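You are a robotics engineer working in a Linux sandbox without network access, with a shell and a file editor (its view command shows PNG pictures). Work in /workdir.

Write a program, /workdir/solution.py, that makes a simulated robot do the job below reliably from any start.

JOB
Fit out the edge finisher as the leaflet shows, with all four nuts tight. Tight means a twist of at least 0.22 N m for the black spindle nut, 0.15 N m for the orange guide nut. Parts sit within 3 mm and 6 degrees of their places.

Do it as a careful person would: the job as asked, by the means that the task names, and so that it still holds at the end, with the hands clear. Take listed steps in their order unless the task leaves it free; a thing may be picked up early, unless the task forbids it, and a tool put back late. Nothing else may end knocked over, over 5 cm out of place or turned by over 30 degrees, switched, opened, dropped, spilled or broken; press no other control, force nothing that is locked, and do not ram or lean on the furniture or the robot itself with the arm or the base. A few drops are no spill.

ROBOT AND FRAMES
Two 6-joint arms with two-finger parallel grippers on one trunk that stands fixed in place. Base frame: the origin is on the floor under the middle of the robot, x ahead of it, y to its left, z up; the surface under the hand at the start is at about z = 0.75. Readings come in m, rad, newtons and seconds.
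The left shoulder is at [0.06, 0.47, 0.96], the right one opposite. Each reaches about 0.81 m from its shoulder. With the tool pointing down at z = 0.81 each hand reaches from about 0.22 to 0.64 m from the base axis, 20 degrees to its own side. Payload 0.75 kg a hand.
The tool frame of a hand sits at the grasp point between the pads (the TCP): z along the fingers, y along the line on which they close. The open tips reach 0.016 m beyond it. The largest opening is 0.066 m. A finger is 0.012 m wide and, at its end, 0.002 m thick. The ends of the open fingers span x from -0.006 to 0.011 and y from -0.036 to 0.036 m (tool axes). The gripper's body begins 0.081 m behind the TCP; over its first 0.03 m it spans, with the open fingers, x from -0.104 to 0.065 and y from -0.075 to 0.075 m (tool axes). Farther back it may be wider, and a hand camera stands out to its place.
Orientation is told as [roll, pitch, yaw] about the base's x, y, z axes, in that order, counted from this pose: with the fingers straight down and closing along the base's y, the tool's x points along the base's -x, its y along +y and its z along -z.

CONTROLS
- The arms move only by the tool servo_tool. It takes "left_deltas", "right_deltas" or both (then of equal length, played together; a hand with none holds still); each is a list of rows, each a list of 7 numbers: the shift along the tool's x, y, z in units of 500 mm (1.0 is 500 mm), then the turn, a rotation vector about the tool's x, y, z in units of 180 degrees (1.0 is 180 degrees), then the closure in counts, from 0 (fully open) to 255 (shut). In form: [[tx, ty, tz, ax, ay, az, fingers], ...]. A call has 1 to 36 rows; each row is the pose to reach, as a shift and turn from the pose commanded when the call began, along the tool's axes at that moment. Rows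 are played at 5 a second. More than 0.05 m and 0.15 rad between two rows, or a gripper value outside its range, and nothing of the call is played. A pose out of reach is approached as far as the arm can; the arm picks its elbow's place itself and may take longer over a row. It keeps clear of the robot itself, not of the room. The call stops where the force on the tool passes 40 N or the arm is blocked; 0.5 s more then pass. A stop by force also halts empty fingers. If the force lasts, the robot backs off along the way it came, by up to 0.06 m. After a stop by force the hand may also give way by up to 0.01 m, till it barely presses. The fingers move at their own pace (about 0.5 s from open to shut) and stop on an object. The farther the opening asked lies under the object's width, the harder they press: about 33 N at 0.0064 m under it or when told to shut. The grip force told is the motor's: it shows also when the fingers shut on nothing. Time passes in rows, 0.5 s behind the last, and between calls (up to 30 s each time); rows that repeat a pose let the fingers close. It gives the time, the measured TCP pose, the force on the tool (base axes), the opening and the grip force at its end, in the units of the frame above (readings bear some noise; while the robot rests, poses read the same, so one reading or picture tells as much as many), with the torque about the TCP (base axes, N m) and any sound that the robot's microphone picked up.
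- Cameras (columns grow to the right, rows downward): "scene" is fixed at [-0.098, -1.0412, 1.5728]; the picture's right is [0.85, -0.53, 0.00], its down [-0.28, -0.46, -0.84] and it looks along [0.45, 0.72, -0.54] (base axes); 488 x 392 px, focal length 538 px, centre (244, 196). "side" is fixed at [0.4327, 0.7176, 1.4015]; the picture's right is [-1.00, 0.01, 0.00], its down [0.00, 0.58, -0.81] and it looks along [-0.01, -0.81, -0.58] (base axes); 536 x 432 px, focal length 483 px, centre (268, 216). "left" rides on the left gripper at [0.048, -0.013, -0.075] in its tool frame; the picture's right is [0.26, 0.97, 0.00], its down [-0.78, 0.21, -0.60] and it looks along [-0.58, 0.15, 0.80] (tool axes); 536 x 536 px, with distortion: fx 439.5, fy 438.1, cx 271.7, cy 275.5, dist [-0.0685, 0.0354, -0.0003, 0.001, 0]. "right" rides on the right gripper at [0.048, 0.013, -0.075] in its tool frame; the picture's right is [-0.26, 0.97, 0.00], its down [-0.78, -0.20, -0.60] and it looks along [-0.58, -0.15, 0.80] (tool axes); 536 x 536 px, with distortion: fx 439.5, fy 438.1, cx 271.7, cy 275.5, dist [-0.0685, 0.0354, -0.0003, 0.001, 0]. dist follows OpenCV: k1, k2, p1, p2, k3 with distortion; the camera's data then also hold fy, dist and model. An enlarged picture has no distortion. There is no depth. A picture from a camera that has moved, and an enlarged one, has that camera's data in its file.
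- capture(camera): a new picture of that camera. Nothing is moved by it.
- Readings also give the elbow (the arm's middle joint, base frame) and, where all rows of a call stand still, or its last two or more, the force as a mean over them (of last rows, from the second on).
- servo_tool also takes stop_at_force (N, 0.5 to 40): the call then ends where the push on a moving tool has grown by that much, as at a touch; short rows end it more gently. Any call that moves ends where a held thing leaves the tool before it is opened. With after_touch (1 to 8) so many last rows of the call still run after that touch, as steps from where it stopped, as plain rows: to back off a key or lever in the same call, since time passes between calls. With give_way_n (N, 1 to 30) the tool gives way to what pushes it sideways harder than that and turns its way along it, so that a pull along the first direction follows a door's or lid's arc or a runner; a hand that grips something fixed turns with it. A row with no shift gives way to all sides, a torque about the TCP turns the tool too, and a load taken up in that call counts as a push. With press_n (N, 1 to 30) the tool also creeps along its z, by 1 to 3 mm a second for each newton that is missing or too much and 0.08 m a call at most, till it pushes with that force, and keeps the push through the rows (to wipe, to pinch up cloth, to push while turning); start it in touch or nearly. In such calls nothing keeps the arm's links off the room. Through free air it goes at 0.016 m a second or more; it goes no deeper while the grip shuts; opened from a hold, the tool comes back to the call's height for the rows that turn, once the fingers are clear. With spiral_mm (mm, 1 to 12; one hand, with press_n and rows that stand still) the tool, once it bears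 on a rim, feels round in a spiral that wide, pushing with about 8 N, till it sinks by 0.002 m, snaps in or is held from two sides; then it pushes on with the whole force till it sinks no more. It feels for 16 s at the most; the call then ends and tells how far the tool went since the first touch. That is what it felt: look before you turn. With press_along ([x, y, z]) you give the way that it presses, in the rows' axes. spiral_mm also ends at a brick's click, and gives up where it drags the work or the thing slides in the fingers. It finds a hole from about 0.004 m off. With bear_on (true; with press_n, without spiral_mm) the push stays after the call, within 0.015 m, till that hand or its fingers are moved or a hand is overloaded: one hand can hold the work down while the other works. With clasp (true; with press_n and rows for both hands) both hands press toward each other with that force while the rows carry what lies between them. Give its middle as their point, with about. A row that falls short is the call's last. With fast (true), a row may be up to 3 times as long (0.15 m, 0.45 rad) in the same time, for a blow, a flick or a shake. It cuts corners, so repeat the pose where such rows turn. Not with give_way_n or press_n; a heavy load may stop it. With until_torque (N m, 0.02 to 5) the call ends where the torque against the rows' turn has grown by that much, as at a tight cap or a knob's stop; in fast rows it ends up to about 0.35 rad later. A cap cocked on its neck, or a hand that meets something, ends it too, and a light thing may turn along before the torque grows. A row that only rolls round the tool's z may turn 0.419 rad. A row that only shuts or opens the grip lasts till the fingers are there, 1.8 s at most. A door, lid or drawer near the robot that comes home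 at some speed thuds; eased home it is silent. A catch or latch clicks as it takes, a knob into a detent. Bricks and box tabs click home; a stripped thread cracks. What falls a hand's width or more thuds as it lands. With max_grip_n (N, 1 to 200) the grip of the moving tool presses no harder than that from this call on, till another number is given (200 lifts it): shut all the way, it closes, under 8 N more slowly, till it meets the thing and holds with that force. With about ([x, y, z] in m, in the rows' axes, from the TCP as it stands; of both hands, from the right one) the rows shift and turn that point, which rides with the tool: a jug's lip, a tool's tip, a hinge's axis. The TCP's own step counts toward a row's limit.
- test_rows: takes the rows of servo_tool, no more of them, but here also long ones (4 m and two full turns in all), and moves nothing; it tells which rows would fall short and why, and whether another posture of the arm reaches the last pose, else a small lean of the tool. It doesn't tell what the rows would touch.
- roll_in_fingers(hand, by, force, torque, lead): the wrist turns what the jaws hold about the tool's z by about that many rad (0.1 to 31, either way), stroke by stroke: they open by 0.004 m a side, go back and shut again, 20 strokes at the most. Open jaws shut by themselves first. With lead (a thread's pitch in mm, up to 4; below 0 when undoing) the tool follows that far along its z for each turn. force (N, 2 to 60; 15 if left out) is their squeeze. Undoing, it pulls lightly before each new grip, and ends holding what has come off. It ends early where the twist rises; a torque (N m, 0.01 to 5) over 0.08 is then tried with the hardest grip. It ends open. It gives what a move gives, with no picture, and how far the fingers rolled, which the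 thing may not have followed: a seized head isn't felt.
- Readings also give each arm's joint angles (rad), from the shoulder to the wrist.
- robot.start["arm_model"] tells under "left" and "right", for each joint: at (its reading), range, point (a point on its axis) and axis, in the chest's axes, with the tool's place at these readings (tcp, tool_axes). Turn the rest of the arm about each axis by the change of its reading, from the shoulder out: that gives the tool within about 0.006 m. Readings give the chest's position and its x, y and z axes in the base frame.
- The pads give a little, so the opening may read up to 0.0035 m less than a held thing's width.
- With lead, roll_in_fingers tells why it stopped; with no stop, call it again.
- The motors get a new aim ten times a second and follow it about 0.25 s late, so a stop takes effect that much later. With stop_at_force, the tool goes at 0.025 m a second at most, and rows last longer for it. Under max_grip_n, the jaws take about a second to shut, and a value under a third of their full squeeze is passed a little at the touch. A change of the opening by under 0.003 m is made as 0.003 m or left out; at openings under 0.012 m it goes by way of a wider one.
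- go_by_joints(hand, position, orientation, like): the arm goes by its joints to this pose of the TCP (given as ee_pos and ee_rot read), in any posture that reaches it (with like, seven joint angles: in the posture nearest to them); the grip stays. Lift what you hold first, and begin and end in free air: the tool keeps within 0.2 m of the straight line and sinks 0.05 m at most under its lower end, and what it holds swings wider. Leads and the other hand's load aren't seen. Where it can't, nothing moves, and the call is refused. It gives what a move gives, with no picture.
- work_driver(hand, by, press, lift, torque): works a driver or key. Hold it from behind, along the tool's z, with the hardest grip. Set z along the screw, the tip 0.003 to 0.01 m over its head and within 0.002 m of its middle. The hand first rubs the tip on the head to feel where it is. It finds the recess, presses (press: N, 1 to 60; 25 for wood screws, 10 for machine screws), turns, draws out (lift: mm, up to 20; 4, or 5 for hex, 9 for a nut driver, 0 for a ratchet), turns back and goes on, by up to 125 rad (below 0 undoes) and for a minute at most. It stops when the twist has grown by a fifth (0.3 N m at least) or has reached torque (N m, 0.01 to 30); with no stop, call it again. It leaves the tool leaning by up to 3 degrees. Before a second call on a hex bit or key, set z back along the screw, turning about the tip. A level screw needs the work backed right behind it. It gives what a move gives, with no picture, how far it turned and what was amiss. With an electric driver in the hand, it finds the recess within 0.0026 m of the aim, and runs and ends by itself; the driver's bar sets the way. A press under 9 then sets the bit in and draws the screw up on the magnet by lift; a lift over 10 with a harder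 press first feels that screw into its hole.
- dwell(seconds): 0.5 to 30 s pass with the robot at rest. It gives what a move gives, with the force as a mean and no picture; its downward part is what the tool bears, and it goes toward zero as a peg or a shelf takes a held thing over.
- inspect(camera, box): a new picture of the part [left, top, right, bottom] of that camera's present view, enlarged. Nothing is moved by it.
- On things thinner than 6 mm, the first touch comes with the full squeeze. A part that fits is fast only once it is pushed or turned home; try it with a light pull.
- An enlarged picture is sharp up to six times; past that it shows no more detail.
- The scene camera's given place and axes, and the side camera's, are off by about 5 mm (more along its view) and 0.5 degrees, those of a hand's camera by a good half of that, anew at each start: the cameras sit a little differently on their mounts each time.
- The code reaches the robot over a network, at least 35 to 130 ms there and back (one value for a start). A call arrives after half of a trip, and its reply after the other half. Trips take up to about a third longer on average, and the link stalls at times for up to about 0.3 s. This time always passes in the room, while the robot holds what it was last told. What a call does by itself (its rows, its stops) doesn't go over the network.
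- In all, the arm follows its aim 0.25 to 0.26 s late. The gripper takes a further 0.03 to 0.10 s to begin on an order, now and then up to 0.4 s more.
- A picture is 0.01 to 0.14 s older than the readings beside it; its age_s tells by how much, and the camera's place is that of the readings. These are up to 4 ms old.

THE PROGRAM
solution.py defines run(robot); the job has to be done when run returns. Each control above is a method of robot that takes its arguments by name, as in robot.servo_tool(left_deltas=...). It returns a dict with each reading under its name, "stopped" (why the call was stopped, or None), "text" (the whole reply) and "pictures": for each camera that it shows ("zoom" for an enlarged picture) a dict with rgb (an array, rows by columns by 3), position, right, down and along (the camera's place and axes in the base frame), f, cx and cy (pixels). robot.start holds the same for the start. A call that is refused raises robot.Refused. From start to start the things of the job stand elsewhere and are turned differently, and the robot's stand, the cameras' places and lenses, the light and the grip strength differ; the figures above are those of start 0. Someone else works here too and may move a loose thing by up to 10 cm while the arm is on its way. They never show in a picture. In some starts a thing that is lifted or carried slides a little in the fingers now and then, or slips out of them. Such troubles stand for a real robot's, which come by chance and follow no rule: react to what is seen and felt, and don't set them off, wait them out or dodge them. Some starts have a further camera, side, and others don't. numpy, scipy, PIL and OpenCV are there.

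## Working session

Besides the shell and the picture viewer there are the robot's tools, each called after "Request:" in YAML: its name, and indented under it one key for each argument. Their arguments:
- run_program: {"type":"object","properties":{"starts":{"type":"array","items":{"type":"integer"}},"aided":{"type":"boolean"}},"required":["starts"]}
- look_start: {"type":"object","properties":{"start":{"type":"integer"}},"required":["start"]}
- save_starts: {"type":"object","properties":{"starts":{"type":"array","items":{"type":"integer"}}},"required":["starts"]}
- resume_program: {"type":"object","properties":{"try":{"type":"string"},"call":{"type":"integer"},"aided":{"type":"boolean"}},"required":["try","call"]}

Start 0 reads:
time_s: 0.0
left_ee_pos: [0.3454, 0.078, 1.0246]
left_ee_rot: [0.014, 0.009, -0.002]
left_ft_force: [0.1, 0.5, 0.3]
left_torque: [-0.04, 0.0, 0.0]
left_grip_width: 0.0661
left_grasp_force: 0.0
left_joint angles: [0.942, 0.471, 0.0, 1.021, 0.0, 1.667, 0.939]
left_elbow: [0.171, 0.317, 1.2001]
right_ee_pos: [0.331, -0.2559, 1.1097]
right_ee_rot: [-0.005, 0.007, 0.0]
right_ft_force: [0.4, -2.3, -0.1]
right_torque: [0.03, 0.03, -0.01]
right_grip_width: 0.0661
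right_grasp_force: 0.0
right_joint angles: [0.668, -0.028, 0.0, 1.438, 0.0, 1.742, 0.667]
right_elbow: [0.1001, -0.438, 1.262]
chest position: [0.0001, -0.0, 0.9601]
chest axes: [[1.0, -0.0002, 0.0], [0.0002, 1.0, 0.0], [0.0, 0.0, 1.0]]
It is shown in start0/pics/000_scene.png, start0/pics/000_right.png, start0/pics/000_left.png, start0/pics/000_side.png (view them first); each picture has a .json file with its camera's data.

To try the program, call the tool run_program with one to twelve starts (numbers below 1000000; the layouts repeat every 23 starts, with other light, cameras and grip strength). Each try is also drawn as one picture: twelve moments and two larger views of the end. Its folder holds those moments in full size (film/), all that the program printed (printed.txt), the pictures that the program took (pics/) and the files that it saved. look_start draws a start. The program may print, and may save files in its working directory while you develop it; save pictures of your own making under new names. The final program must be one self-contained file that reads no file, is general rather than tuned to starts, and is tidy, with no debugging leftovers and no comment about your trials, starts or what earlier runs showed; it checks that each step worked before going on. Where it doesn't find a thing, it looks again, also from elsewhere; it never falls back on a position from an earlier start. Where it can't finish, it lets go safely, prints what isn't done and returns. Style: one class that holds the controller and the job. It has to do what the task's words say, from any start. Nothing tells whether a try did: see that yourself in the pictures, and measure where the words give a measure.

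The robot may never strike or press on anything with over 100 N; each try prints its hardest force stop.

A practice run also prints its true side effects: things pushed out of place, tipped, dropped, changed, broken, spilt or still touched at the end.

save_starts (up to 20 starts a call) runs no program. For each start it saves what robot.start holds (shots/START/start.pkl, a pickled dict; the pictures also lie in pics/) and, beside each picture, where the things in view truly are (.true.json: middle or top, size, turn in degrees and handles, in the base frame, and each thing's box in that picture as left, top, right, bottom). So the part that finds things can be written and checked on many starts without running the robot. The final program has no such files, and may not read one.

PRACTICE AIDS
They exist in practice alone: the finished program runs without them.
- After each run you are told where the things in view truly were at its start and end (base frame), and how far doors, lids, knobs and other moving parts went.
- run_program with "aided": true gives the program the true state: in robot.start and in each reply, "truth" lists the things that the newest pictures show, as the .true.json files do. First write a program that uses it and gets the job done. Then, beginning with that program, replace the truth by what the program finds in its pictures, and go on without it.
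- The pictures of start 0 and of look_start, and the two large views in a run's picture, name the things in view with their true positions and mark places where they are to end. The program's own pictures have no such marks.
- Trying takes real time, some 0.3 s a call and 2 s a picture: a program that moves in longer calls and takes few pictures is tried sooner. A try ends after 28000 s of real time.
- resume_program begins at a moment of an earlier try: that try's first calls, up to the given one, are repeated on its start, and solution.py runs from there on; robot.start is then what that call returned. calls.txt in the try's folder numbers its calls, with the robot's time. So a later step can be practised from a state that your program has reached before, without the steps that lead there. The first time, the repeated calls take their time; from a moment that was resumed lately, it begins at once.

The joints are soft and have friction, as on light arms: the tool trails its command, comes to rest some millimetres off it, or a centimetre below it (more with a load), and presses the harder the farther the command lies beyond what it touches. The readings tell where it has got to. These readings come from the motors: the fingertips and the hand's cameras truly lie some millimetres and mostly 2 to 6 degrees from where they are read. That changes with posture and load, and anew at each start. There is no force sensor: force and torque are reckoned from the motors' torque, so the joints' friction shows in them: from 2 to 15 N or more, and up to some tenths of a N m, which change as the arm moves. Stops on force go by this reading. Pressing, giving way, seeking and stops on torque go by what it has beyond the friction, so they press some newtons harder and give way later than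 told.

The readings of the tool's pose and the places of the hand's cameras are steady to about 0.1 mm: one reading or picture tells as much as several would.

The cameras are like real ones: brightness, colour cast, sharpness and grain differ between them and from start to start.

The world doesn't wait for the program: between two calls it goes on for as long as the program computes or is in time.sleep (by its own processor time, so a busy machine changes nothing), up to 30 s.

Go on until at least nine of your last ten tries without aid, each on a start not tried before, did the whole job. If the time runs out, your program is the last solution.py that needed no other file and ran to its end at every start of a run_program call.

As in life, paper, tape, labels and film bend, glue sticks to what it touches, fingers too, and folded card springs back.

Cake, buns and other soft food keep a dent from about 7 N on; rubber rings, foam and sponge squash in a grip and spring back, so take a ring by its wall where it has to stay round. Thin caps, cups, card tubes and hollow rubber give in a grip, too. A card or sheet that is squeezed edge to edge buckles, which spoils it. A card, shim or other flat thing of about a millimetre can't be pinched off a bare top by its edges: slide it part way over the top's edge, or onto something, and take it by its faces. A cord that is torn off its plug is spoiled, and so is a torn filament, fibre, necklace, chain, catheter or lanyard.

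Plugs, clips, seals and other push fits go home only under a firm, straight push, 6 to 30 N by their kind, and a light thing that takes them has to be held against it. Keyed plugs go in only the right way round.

```bash
cd /workdir; ls -laR . | head -50; cat start0/pics/*.json; nproc; free -g; python3 --version
```

```text
.:
total 16
drwxr-xr-x  4 agent agent 4096 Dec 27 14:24 .
drwxr-xr-x 22 root  root  4096 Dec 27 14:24 ..
drwxr-xr-x  2 agent agent 4096 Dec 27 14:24 pics
drwxr-xr-x  3 agent agent 4096 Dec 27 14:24 start0

./pics:
total 8
drwxr-xr-x 2 agent agent 4096 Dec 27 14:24 .
drwxr-xr-x 4 agent agent 4096 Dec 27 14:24 ..

./start0:
total 12
drwxr-xr-x 3 agent agent 4096 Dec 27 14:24 .
drwxr-xr-x 4 agent agent 4096 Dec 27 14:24 ..
drwxr-xr-x 2 agent agent 4096 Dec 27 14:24 pics

./start0/pics:
total 1360
drwxr-xr-x 2 agent agent   4096 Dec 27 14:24 .
drwxr-xr-x 3 agent agent   4096 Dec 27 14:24 ..
-rw-r--r-- 1 agent agent    276 Jan  1  1970 000_left.json
-rw-r--r-- 1 agent agent 323764 Jan  1  1970 000_left.png
-rw-r--r-- 1 agent agent    278 Jan  1  1970 000_right.json
-rw-r--r-- 1 agent agent 392968 Jan  1  1970 000_right.png
-rw-r--r-- 1 agent agent    198 Jan  1  1970 000_scene.json
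-rw-r--r-- 1 agent agent 312565 Jan  1  1970 000_scene.png
-rw-r--r-- 1 agent agent    195 Jan  1  1970 000_side.json
-rw-r--r-- 1 agent agent 328162 Jan  1  1970 000_side.png
{"position": [0.2984, 0.0629, 1.0991], "right": [-0.2551, 0.9668, 0.0173], "down": [0.7813, 0.1955, 0.5927], "along": [0.5696, 0.1648, -0.8053], "f": 439.5, "cx": 271.7, "cy": 275.5, "fy": 438.1, "dist": [-0.0685, 0.0354, -0.0003, 0.001, 0], "model": "radial", "age_s": 0.019}{"position": [0.2829, -0.2431, 1.1847], "right": [0.2541, 0.9672, -0.0063], "down": [0.781, -0.2014, 0.5911], "along": [0.5705, -0.1551, -0.8065], "f": 439.5, "cx": 271.7, "cy": 275.5, "fy": 438.1, "dist": [-0.0685, 0.0354, -0.0003, 0.001, 0], "model": "radial", "age_s": 0.021}{"position": [-0.098, -1.0412, 1.5728], "right": [0.8484, -0.5293, 0.0], "down": [-0.2844, -0.4559, -0.8434], "along": [0.4464, 0.7155, -0.5374], "f": 538.5, "cx": 244.0, "cy": 196.0, "age_s": 0.02}{"position": [0.4327, 0.7176, 1.4015], "right": [-1.0, 0.0085, 0.0], "down": [0.0049, 0.5829, -0.8125], "along": [-0.0069, -0.8125, -0.5829], "f": 483.4, "cx": 268.0, "cy": 216.0, "age_s": 0.021}2
               total        used        free      shared  buff/cache   available
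Mem:               3           0           3           0           0           3
Swap:              0           0           0
Python 3.13.15
```

View /workdir/start0/pics/000_scene.png

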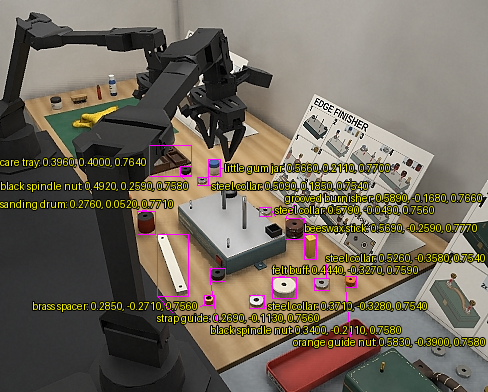

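View /workdir/start0/pics/000_right.png

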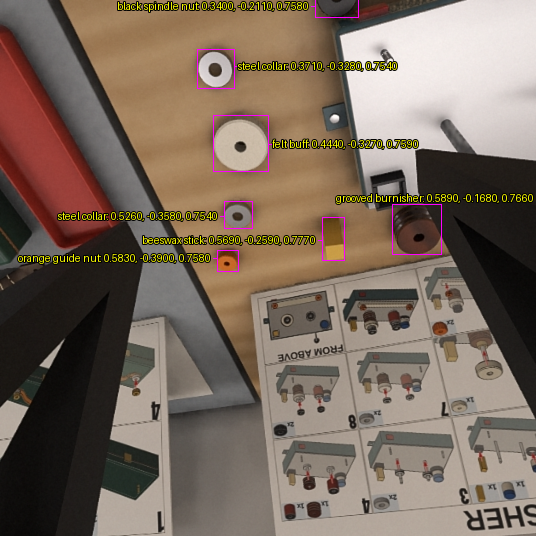

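View /workdir/start0/pics/000_left.png

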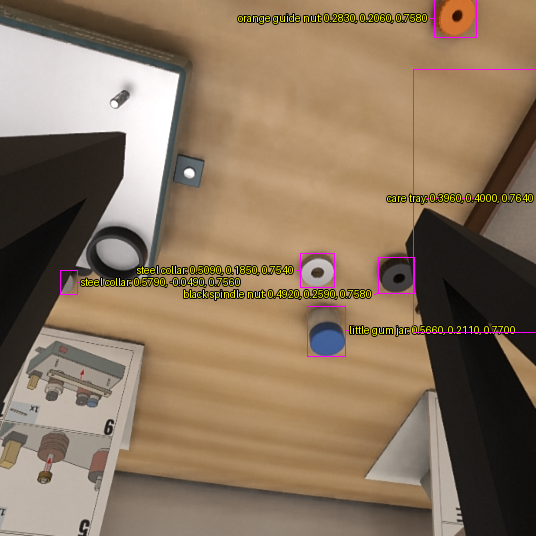

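View /workdir/start0/pics/000_side.png

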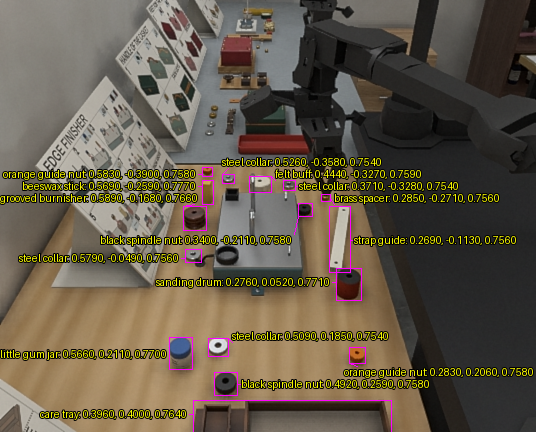

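Request:
save_starts:
  starts: [0,1,2,3,4,5,6,7,8,9,10,11]

```text
shots/0: start.pkl, pics/000_scene.true.json, pics/000_right.true.json, pics/000_left.true.json, pics/000_side.true.json
shots/1: start.pkl, pics/000_scene.true.json, pics/000_right.true.json, pics/000_left.true.json, pics/000_side.true.json
shots/2: start.pkl, pics/000_scene.true.json, pics/000_right.true.json, pics/000_left.true.json, pics/000_side.true.json
shots/3: start.pkl, pics/000_scene.true.json, pics/000_right.true.json, pics/000_left.true.json, pics/000_side.true.json
shots/4: start.pkl, pics/000_scene.true.json, pics/000_right.true.json, pics/000_left.true.json, pics/000_side.true.json
shots/5: start.pkl, pics/000_scene.true.json, pics/000_right.true.json, pics/000_left.true.json, pics/000_side.true.json
shots/6: start.pkl, pics/000_scene.true.json, pics/000_right.true.json, pics/000_left.true.json, pics/000_side.true.json
shots/7: start.pkl, pics/000_scene.true.json, pics/000_right.true.json, pics/000_left.true.json, pics/000_side.true.json
shots/8: start.pkl, pics/000_scene.true.json, pics/000_right.true.json, pics/000_left.true.json, pics/000_side.true.json
shots/9: start.pkl, pics/000_scene.true.json, pics/000_right.true.json, pics/000_left.true.json, pics/000_side.true.json
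shots/10: start.pkl, pics/000_scene.true.json, pics/000_right.true.json, pics/000_left.true.json, pics/000_side.true.json
shots/11: start.pkl, pics/000_scene.true.json, pics/000_right.true.json, pics/000_left.true.json, pics/000_side.true.json
```

```bash
cd /workdir; cat > solution.py <<'EOF'
import numpy as np
def run(robot):
    print({k:v for k,v in robot.start.items() if k not in ('pictures',)})
    print(dir(robot))
    r=robot.inspect(camera="scene", box=[270,85,430,260])
    print(r['text'])
    r=robot.inspect(camera="right", box=[250,260,536,536])
    r=robot.inspect(camera="right", box=[250,270,400,420])
    r=robot.inspect(camera="right", box=[250,390,400,536])
    r=robot.inspect(camera="right", box=[380,250,530,400])
    r=robot.inspect(camera="right", box=[380,390,530,536])
    r=robot.inspect(camera="scene", box=[160,170,300,310])
    print({k:v for k,v in r.items() if k not in ('pictures',)})
    print({k:v for k,v in r['pictures']['zoom'].items() if k!='rgb'}, r['pictures']['zoom']['rgb'].shape)
EOF
```

```text
(no output)
```

Request:
run_program:
  starts: [0]
  aided: true

```text
start 0: the program ran to its end; ended at 0 s after 7 calls; force stops 0; side effects: none; picture: runs/002_start0/film.png
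truly, at the start (base frame, m): steel collar middle [0.509, 0.185, 0.754], turned -93.0 degrees; sanding drum middle [0.276, 0.052, 0.771], turned 106.0 degrees; steel collar middle [0.579, -0.049, 0.756], turned 102.0 degrees; steel collar middle [0.371, -0.328, 0.754], turned -95.0 degrees; grooved burnisher middle [0.589, -0.168, 0.766], turned -120.0 degrees; brass spacer middle [0.285, -0.271, 0.756], turned 144.0 degrees; felt buff middle [0.444, -0.327, 0.759], turned -75.0 degrees; steel collar middle [0.526, -0.358, 0.754], turned -43.0 degrees; strap guide middle [0.269, -0.113, 0.756], turned -102.0 degrees; beeswax stick middle [0.569, -0.259, 0.777], turned -6.0 degrees; little gum jar middle [0.566, 0.211, 0.77], turned 136.0 degrees; black spindle nut middle [0.492, 0.259, 0.758], turned 11.0 degrees; orange guide nut middle [0.283, 0.206, 0.758], turned -2.0 degrees; black spindle nut middle [0.34, -0.211, 0.758], turned -92.0 degrees; orange guide nut middle [0.583, -0.39, 0.758], turned -62.0 degrees; care tray middle [0.396, 0.4, 0.764], turned -90.0 degrees
truly, at the end (base frame, m): steel collar middle [0.509, 0.185, 0.754], turned -93.0 degrees; sanding drum middle [0.276, 0.052, 0.771], turned 106.0 degrees; steel collar middle [0.579, -0.049, 0.756], turned 102.0 degrees; steel collar middle [0.371, -0.328, 0.754], turned -95.0 degrees; grooved burnisher middle [0.589, -0.168, 0.766], turned -120.0 degrees; brass spacer middle [0.285, -0.271, 0.756], turned 144.0 degrees; felt buff middle [0.444, -0.327, 0.759], turned -75.0 degrees; steel collar middle [0.526, -0.358, 0.754], turned -43.0 degrees; strap guide middle [0.269, -0.113, 0.756], turned -102.0 degrees; beeswax stick middle [0.569, -0.259, 0.777], turned -6.0 degrees; little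 gum jar middle [0.566, 0.211, 0.77], turned 136.0 degrees; black spindle nut middle [0.492, 0.259, 0.758], turned 11.0 degrees; orange guide nut middle [0.283, 0.206, 0.758], turned -2.0 degrees; black spindle nut middle [0.34, -0.211, 0.758], turned -92.0 degrees; orange guide nut middle [0.583, -0.39, 0.758], turned -62.0 degrees; care tray middle [0.396, 0.4, 0.764], turned -90.0 degrees
, 0.032, 0.009], 'yaw': -93.0, 'tilt': 0, 'foot_top_z': [0.75, 0.759]}, {'name': 'sanding drum', 'centre': [0.276, 0.052, 0.771], 'size': [0.043, 0.043, 0.042], 'yaw': 106.0, 'tilt': 0, 'foot_top_z': [0.75, 0.792]}, {'name': 'steel collar', 'centre': [0.579, -0.049, 0.756], 'size': [0.032, 0.032, 0.009], 'yaw': 102.0, 'tilt': 4, 'foot_top_z': [0.75, 0.761]}, {'name': 'steel collar', 'centre': [0.371, -0.328, 0.754], 'size': [0.032, 0.032, 0.009], 'yaw': -95.0, 'tilt': 0, 'foot_top_z': [0.75, 0.759]}, {'name': 'grooved burnisher', 'centre': [0.589, -0.168, 0.766], 'size': [0.048, 0.048, 0.032], 'yaw': -120.0, 'tilt': 0, 'foot_top_z': [0.75, 0.782]}, {'name': 'brass spacer', 'centre': [0.285, -0.271, 0.756], 'size': [0.022, 0.022, 0.012], 'yaw': 144.0, 'tilt': 0, 'foot_top_z': [0.75, 0.762]}, {'name': 'felt buff', 'centre': [0.444, -0.327, 0.759], 'size': [0.054, 0.054, 0.018], 'yaw': -75.0, 'tilt': 0, 'foot_top_z': [0.75, 0.768]}, {'name': 'steel collar', 'centre': [0.526, -0.358, 0.754], 'size': [0.032, 0.032, 0.009], 'yaw': -43.0, 'tilt': 0, 'foot_top_z': [0.75, 0.759]}, {'name': 'strap guide', 'centre': [0.269, -0.113, 0.756], 'size': [0.22, 0.024, 0.012], 'yaw': -102.0, 'tilt': 0, 'foot_top_z': [0.75, 0.762]}, {'name': 'beeswax stick', 'centre': [0.569, -0.259, 0.777], 'size': [0.02, 0.02, 0.055], 'yaw': -6.0, 'tilt': 0, 'foot_top_z': [0.75, 0.805]}, {'name': 'little gum jar', 'centre':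 [0.566, 0.211, 0.77], 'size': [0.034, 0.034, 0.04], 'yaw': 136.0, 'tilt': 0, 'foot_top_z': [0.75, 0.79]}, {'name': 'black spindle nut', 'centre': [0.492, 0.259, 0.758], 'size': [0.034, 0.034, 0.016], 'yaw': 11.0, 'tilt': 0, 'foot_top_z': [0.75, 0.766]}, {'name': 'orange guide nut', 'centre': [0.283, 0.206, 0.758], 'size': [0.025, 0.025, 0.016], 'yaw': -2.0, 'tilt': 0, 'foot_top_z': [0.75, 0.766]}, {'name': 'black spindle nut', 'centre': [0.34, -0.211, 0.758], 'size': [0.034, 0.034, 0.016], 'yaw': -92.0, 'tilt': 0, 'foot_top_z': [0.75, 0.766]}, {'name': 'orange guide nut', 'centre': [0.583, -0.39, 0.758], 'size': [0.025, 0.025, 0.016], 'yaw': -62.0, 'tilt': 0, 'foot_top_z': [0.75, 0.766]}, {'name': 'care tray', 'centre': [0.396, 0.4, 0.764], 'size': [0.2, 0.272, 0.028], 'yaw': -90.0, 'tilt': 0, 'foot_top_z': [0.75, 0.778]}]}
{'position': array([-0.098 , -1.0412,  1.5728]), 'right': array([ 0.8484, -0.5293,  0.    ]), 'down': array([-0.2844, -0.4559, -0.8434]), 'along': array([ 0.4464,  0.7155, -0.5374]), 'f': 1507.8, 'cx': 283.2, 'cy': 72.8, 'age_s': 0.037} (392, 488, 3)
```

```bash
cd /workdir; ls -R runs | head -60; head -c 5000 runs/002_start0/printed.txt; cat runs/002_start0/calls.txt; cat shots/0/pics/000_scene.true.json
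```

```text
runs:
002_start0

runs/002_start0:
calls.txt
film
film.png
pics
printed.txt
solution.py

runs/002_start0/film:
00_0s.png
01_0s.png
02_0s.png
03_0s.png
04_0s.png
05_0s.png
06_0s.png
07_0s.png
08_0s.png
09_0s.png
10_0s.png
11_0s.png

runs/002_start0/pics:
000_left.json
000_left.png
000_right.json
000_right.png
000_scene.json
000_scene.png
000_side.json
000_side.png
001_zoom.json
001_zoom.png
002_zoom.json
002_zoom.png
003_zoom.json
003_zoom.png
004_zoom.json
004_zoom.png
005_zoom.json
005_zoom.png
006_zoom.json
006_zoom.png
007_zoom.json
007_zoom.png
{'stopped': None, 'text': 'time_s: 0.0\nleft_ee_pos: [0.3454, 0.078, 1.0246]\nleft_ee_rot: [0.014, 0.009, -0.002]\nleft_ft_force: [0.1, 0.5, 0.3]\nleft_torque: [-0.04, 0.0, 0.0]\nleft_grip_width: 0.0661\nleft_grasp_force: 0.0\nleft_joint angles: [0.942, 0.471, 0.0, 1.021, 0.0, 1.667, 0.939]\nleft_elbow: [0.171, 0.317, 1.2001]\nright_ee_pos: [0.331, -0.2559, 1.1097]\nright_ee_rot: [-0.005, 0.007, 0.0]\nright_ft_force: [0.4, -2.3, -0.1]\nright_torque: [0.03, 0.03, -0.01]\nright_grip_width: 0.0661\nright_grasp_force: 0.0\nright_joint angles: [0.668, -0.028, 0.0, 1.438, 0.0, 1.742, 0.667]\nright_elbow: [0.1001, -0.438, 1.262]\nchest position: [0.0001, -0.0, 0.9601]\nchest axes: [[1.0, -0.0002, 0.0], [0.0002, 1.0, 0.0], [0.0, 0.0, 1.0]]', 'time_s': 0.0, 'left_ee_pos': [0.3454, 0.078, 1.0246], 'left_ee_rot': [0.014, 0.009, -0.002], 'left_ft_force': [0.1, 0.5, 0.3], 'left_torque': [-0.04, 0.0, 0.0], 'left_grip_width': 0.0661, 'left_grasp_force': 0.0, 'left_joint angles': [0.942, 0.471, 0.0, 1.021, 0.0, 1.667, 0.939], 'left_elbow': [0.171, 0.317, 1.2001], 'right_ee_pos': [0.331, -0.2559, 1.1097], 'right_ee_rot': [-0.005, 0.007, 0.0], 'right_ft_force': [0.4, -2.3, -0.1], 'right_torque': [0.03, 0.03, -0.01], 'right_grip_width':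 0.0661, 'right_grasp_force': 0.0, 'right_joint angles': [0.668, -0.028, 0.0, 1.438, 0.0, 1.742, 0.667], 'right_elbow': [0.1001, -0.438, 1.262], 'chest position': [0.0001, -0.0, 0.9601], 'chest axes': [[1.0, -0.0002, 0.0], [0.0002, 1.0, 0.0], [0.0, 0.0, 1.0]], 'truth': [{'name': 'steel collar', 'centre': [0.509, 0.185, 0.754], 'size': [0.032, 0.032, 0.009], 'yaw': -93.0, 'tilt': 0, 'foot_top_z': [0.75, 0.759]}, {'name': 'sanding drum', 'centre': [0.276, 0.052, 0.771], 'size': [0.043, 0.043, 0.042], 'yaw': 106.0, 'tilt': 0, 'foot_top_z': [0.75, 0.792]}, {'name': 'steel collar', 'centre': [0.579, -0.049, 0.756], 'size': [0.032, 0.032, 0.009], 'yaw': 102.0, 'tilt': 4, 'foot_top_z': [0.75, 0.761]}, {'name': 'steel collar', 'centre': [0.371, -0.328, 0.754], 'size': [0.032, 0.032, 0.009], 'yaw': -95.0, 'tilt': 0, 'foot_top_z': [0.75, 0.759]}, {'name': 'grooved burnisher', 'centre': [0.589, -0.168, 0.766], 'size': [0.048, 0.048, 0.032], 'yaw': -120.0, 'tilt': 0, 'foot_top_z': [0.75, 0.782]}, {'name': 'brass spacer', 'centre': [0.285, -0.271, 0.756], 'size': [0.022, 0.022, 0.012], 'yaw': 144.0, 'tilt': 0, 'foot_top_z': [0.75, 0.762]}, {'name': 'felt buff', 'centre': [0.444, -0.327, 0.759], 'size': [0.054, 0.054, 0.018], 'yaw': -75.0, 'tilt': 0, 'foot_top_z': [0.75, 0.768]}, {'name': 'steel collar', 'centre': [0.526, -0.358, 0.754], 'size': [0.032, 0.032, 0.009], 'yaw': -43.0, 'tilt': 0, 'foot_top_z': [0.75, 0.759]}, {'name': 'strap guide', 'centre': [0.269, -0.113, 0.756], 'size': [0.22, 0.024, 0.012], 'yaw': -102.0, 'tilt': 0, 'foot_top_z': [0.75, 0.762]}, {'name': 'beeswax stick', 'centre': [0.569, -0.259, 0.777], 'size': [0.02, 0.02, 0.055], 'yaw': -6.0, 'tilt': 0, 'foot_top_z': [0.75, 0.805]}, {'name': 'little gum jar', 'centre': [0.566, 0.211, 0.77], 'size': [0.034, 0.034,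 0.04], 'yaw': 136.0, 'tilt': 0, 'foot_top_z': [0.75, 0.79]}, {'name': 'black spindle nut', 'centre': [0.492, 0.259, 0.758], 'size': [0.034, 0.034, 0.016], 'yaw': 11.0, 'tilt': 0, 'foot_top_z': [0.75, 0.766]}, {'name': 'orange guide nut', 'centre': [0.283, 0.206, 0.758], 'size': [0.025, 0.025, 0.016], 'yaw': -2.0, 'tilt': 0, 'foot_top_z': [0.75, 0.766]}, {'name': 'black spindle nut', 'centre': [0.34, -0.211, 0.758], 'size': [0.034, 0.034, 0.016], 'yaw': -92.0, 'tilt': 0, 'foot_top_z': [0.75, 0.766]}, {'name': 'orange guide nut', 'centre': [0.583, -0.39, 0.758], 'size': [0.025, 0.025, 0.016], 'yaw': -62.0, 'tilt': 0, 'foot_top_z': [0.75, 0.766]}, {'name': 'care tray', 'centre': [0.396, 0.4, 0.764], 'size': [0.2, 0.272, 0.028], 'yaw': -90.0, 'tilt': 0, 'foot_top_z': [0.75, 0.778]}], 'arm_model': {'left': {'at': [0.94178, 0.47089, 0.00017, 1.02032, -0.00087, 1.66696, 0.93899], 'range': [[-3.05433, 3.05433], [-1.81514, 1.22173], [0.0, 0.0], [0.03491, 3.10669], [-3.05433, 3.05433], [-1.8326, 2.19911], [-3.05433, 3.05433]], 'point': [[0.06, 0.47, -0.0481], [0.06, 0.47, 0.0], [0.06, 0.47, 0.0], [0.1713, 0.3171, 0.2403], [0.2886, 0.1559, 0.2562], [0.3473, 0.0753, 0.2642], [0.3463, 0.0767, 0.1595]], 'axis': [[0.0, 0.0, -1.0], [0.8086, 0.5884, 0.0], [0.0, 0.0, 0.0], [0.8086, 0.5884, 0.0], [-0.5865, 0.806, -0.0795], [0.8085, 0.5884, 0.0008], [0.0092, -0.0139, 0.9999]], 'slides': [False, False, False, False, False, False, False], 'tcp': [0.3455, 0.078, 0.0645], 'tool_axes': [[-1.0, 0.0018, 0.0084], [0.0019, 0.9999, 0.0139], [-0.0084, 0.0139, -0.9999]]}, 'right': {'at': [0.66881, -0.02723, 0.0, 1.43728, 0.0007, 1.74184, 0.66706], 'range': [[-3.05433, 3.05433], [-1.81514, 1.22173], [0.0, 0.0], [0.03491, 3.10669], [-3.05433, 3.05433], [-1.8326, 2.19911], [-3.05433, 3.05433]], 'point':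 [[0.06, -0.47, -0.048], [0.06, -0.47, 0.0], [0.06, -0.47, 0.0], [0.1003, -0.4382, 0.3015], [0.2552, -0.3157, 0.3335], [0.3326, -0.2545, 0.3495], [0.3317, -0.2552,1 0.1 s inspect
2 0.1 s inspect
3 0.2 s inspect
4 0.3 s inspect
5 0.3 s inspect
6 0.4 s inspect
7 0.5 s inspect
{"time_s": 0.0, "things": [{"name": "steel collar", "centre": [0.509, 0.185, 0.754], "size": [0.032, 0.032, 0.009], "yaw": -93.0, "tilt": 0, "foot_top_z": [0.75, 0.759], "box": [197, 177, 208, 185]}, {"name": "sanding drum", "centre": [0.276, 0.052, 0.771], "size": [0.043, 0.043, 0.042], "yaw": 106.0, "tilt": 0, "foot_top_z": [0.75, 0.792], "box": [137, 211, 155, 234]}, {"name": "steel collar", "centre": [0.579, -0.049, 0.756], "size": [0.032, 0.032, 0.009], "yaw": 102.0, "tilt": 4, "foot_top_z": [0.75, 0.761], "box": [259, 207, 271, 216]}, {"name": "steel collar", "centre": [0.371, -0.328, 0.754], "size": [0.032, 0.032, 0.009], "yaw": -95.0, "tilt": 0, "foot_top_z": [0.75, 0.759], "box": [249, 295, 264, 308]}, {"name": "grooved burnisher", "centre": [0.589, -0.168, 0.766], "size": [0.048, 0.048, 0.032], "yaw": -120.0, "tilt": 0, "foot_top_z": [0.75, 0.782], "box": [285, 218, 304, 239]}, {"name": "brass spacer", "centre": [0.285, -0.271, 0.756], "size": [0.022, 0.022, 0.012], "yaw": 144.0, "tilt": 0, "foot_top_z": [0.75, 0.762], "box": [204, 295, 214, 305]}, {"name": "felt buff", "centre": [0.444, -0.327, 0.759], "size": [0.054, 0.054, 0.018], "yaw": -75.0, "tilt": 0, "foot_top_z": [0.75, 0.768], "box": [272, 277, 296, 298]}, {"name": "steel collar", "centre": [0.526, -0.358, 0.754], "size": [0.032, 0.032, 0.009], "yaw": -43.0, "tilt": 0, "foot_top_z": [0.75, 0.759], "box": [314, 278, 329, 290]}, {"name": "strap guide", "centre": [0.269, -0.113, 0.756], "size": [0.22, 0.024, 0.012], "yaw": -102.0, "tilt":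 0, "foot_top_z": [0.75, 0.762], "box": [157, 234, 188, 296]}, {"name": "beeswax stick", "centre": [0.569, -0.259, 0.777], "size": [0.02, 0.02, 0.055], "yaw": -6.0, "tilt": 0, "foot_top_z": [0.75, 0.805], "box": [304, 234, 316, 259]}, {"name": "little gum jar", "centre": [0.566, 0.211, 0.77], "size": [0.034, 0.034, 0.04], "yaw": 136.0, "tilt": 0, "foot_top_z": [0.75, 0.79], "box": [208, 159, 220, 176]}, {"name": "black spindle nut", "centre": [0.492, 0.259, 0.758], "size": [0.034, 0.034, 0.016], "yaw": 11.0, "tilt": 0, "foot_top_z": [0.75, 0.766], "box": [180, 166, 191, 175]}, {"name": "orange guide nut", "centre": [0.283, 0.206, 0.758], "size": [0.025, 0.025, 0.016], "yaw": -2.0, "tilt": 0, "foot_top_z": [0.75, 0.766]}, {"name": "black spindle nut", "centre": [0.34, -0.211, 0.758], "size": [0.034, 0.034, 0.016], "yaw": -92.0, "tilt": 0, "foot_top_z": [0.75, 0.766], "box": [210, 268, 225, 281]}, {"name": "orange guide nut", "centre": [0.583, -0.39, 0.758], "size": [0.025, 0.025, 0.016], "yaw": -62.0, "tilt": 0, "foot_top_z": [0.75, 0.766], "box": [345, 276, 356, 287]}, {"name": "care tray", "centre": [0.396, 0.4, 0.764], "size": [0.2, 0.272, 0.028], "yaw": -90.0, "tilt": 0, "foot_top_z": [0.75, 0.778], "box": [149, 145, 191, 176]}]}
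```

View /workdir/runs/002_start0/pics/001_zoom.png

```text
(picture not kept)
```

```bash
cd /workdir; mkdir -p v; python3 -c "
from PIL import Image
ims=[Image.open(f'runs/002_start0/pics/00{i}_zoom.png').rotate(180) for i in (6,4,5,3)]
print([i.size for i in ims])
W=Image.new('RGB',(1072,1072))
for k,i in enumerate(ims): W.paste(i,((k%2)*536,(k//2)*536))
W.save('v/a.png')
"
```

```text
[(536, 536), (536, 536), (536, 536), (536, 536)]
```

View /workdir/v/a.png

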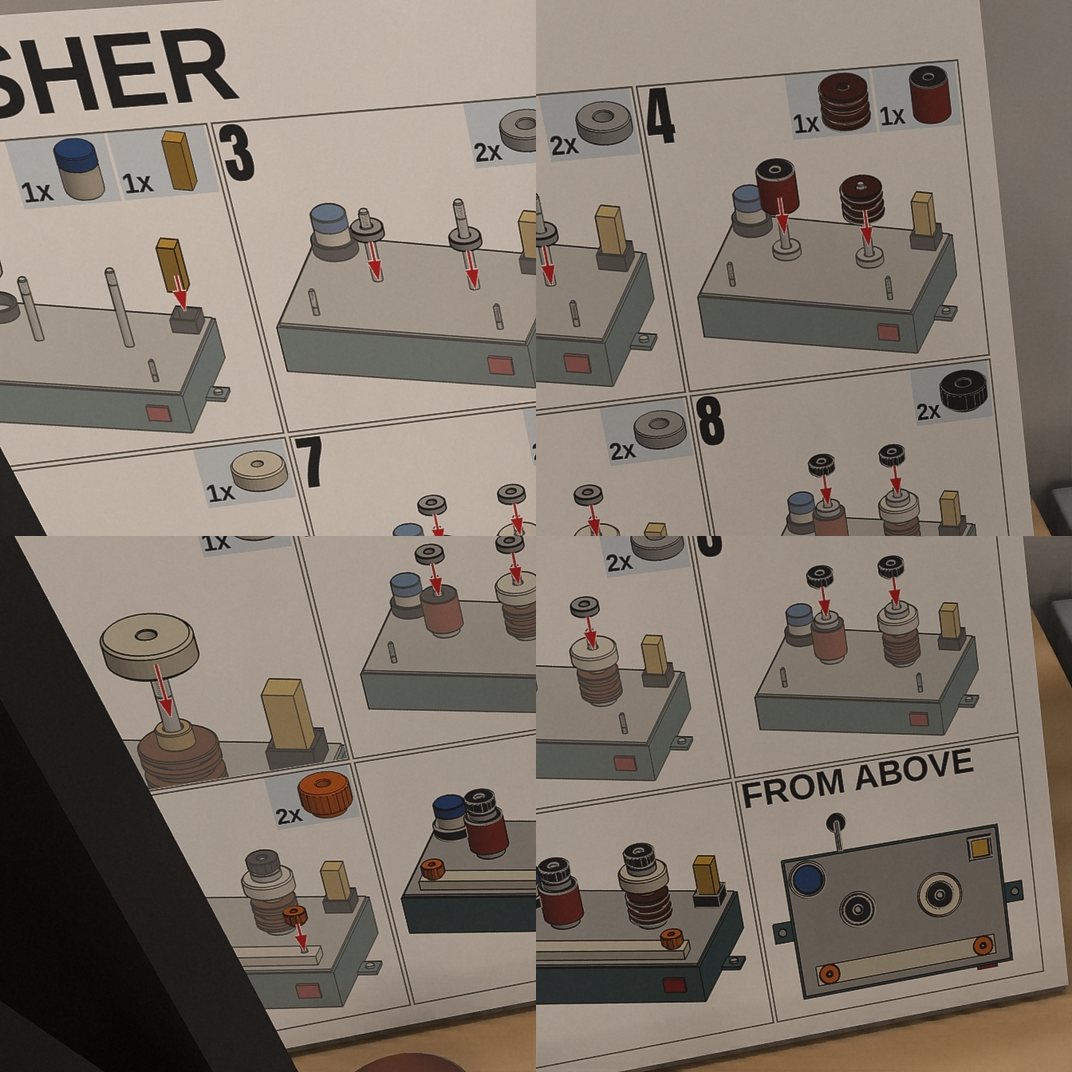

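View /workdir/runs/002_start0/pics/007_zoom.png

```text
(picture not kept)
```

```bash
cd /workdir; python3 -c "
from PIL import Image
for cam in ('scene','side'):
  W=Image.new('RGB',(536*3,432*4))
  for s in range(12):
    W.paste(Image.open(f'shots/{s}/pics/000_{cam}.png'),((s%3)*536,(s//3)*432))
  W.save(f'v/{cam}.png')
"; ls shots/0 shots/0/pics
```

```text
shots/0:
pics
start.pkl

shots/0/pics:
000_left.json
000_left.png
000_left.true.json
000_right.json
000_right.png
000_right.true.json
000_scene.json
000_scene.png
000_scene.true.json
000_side.json
000_side.png
000_side.true.json
```

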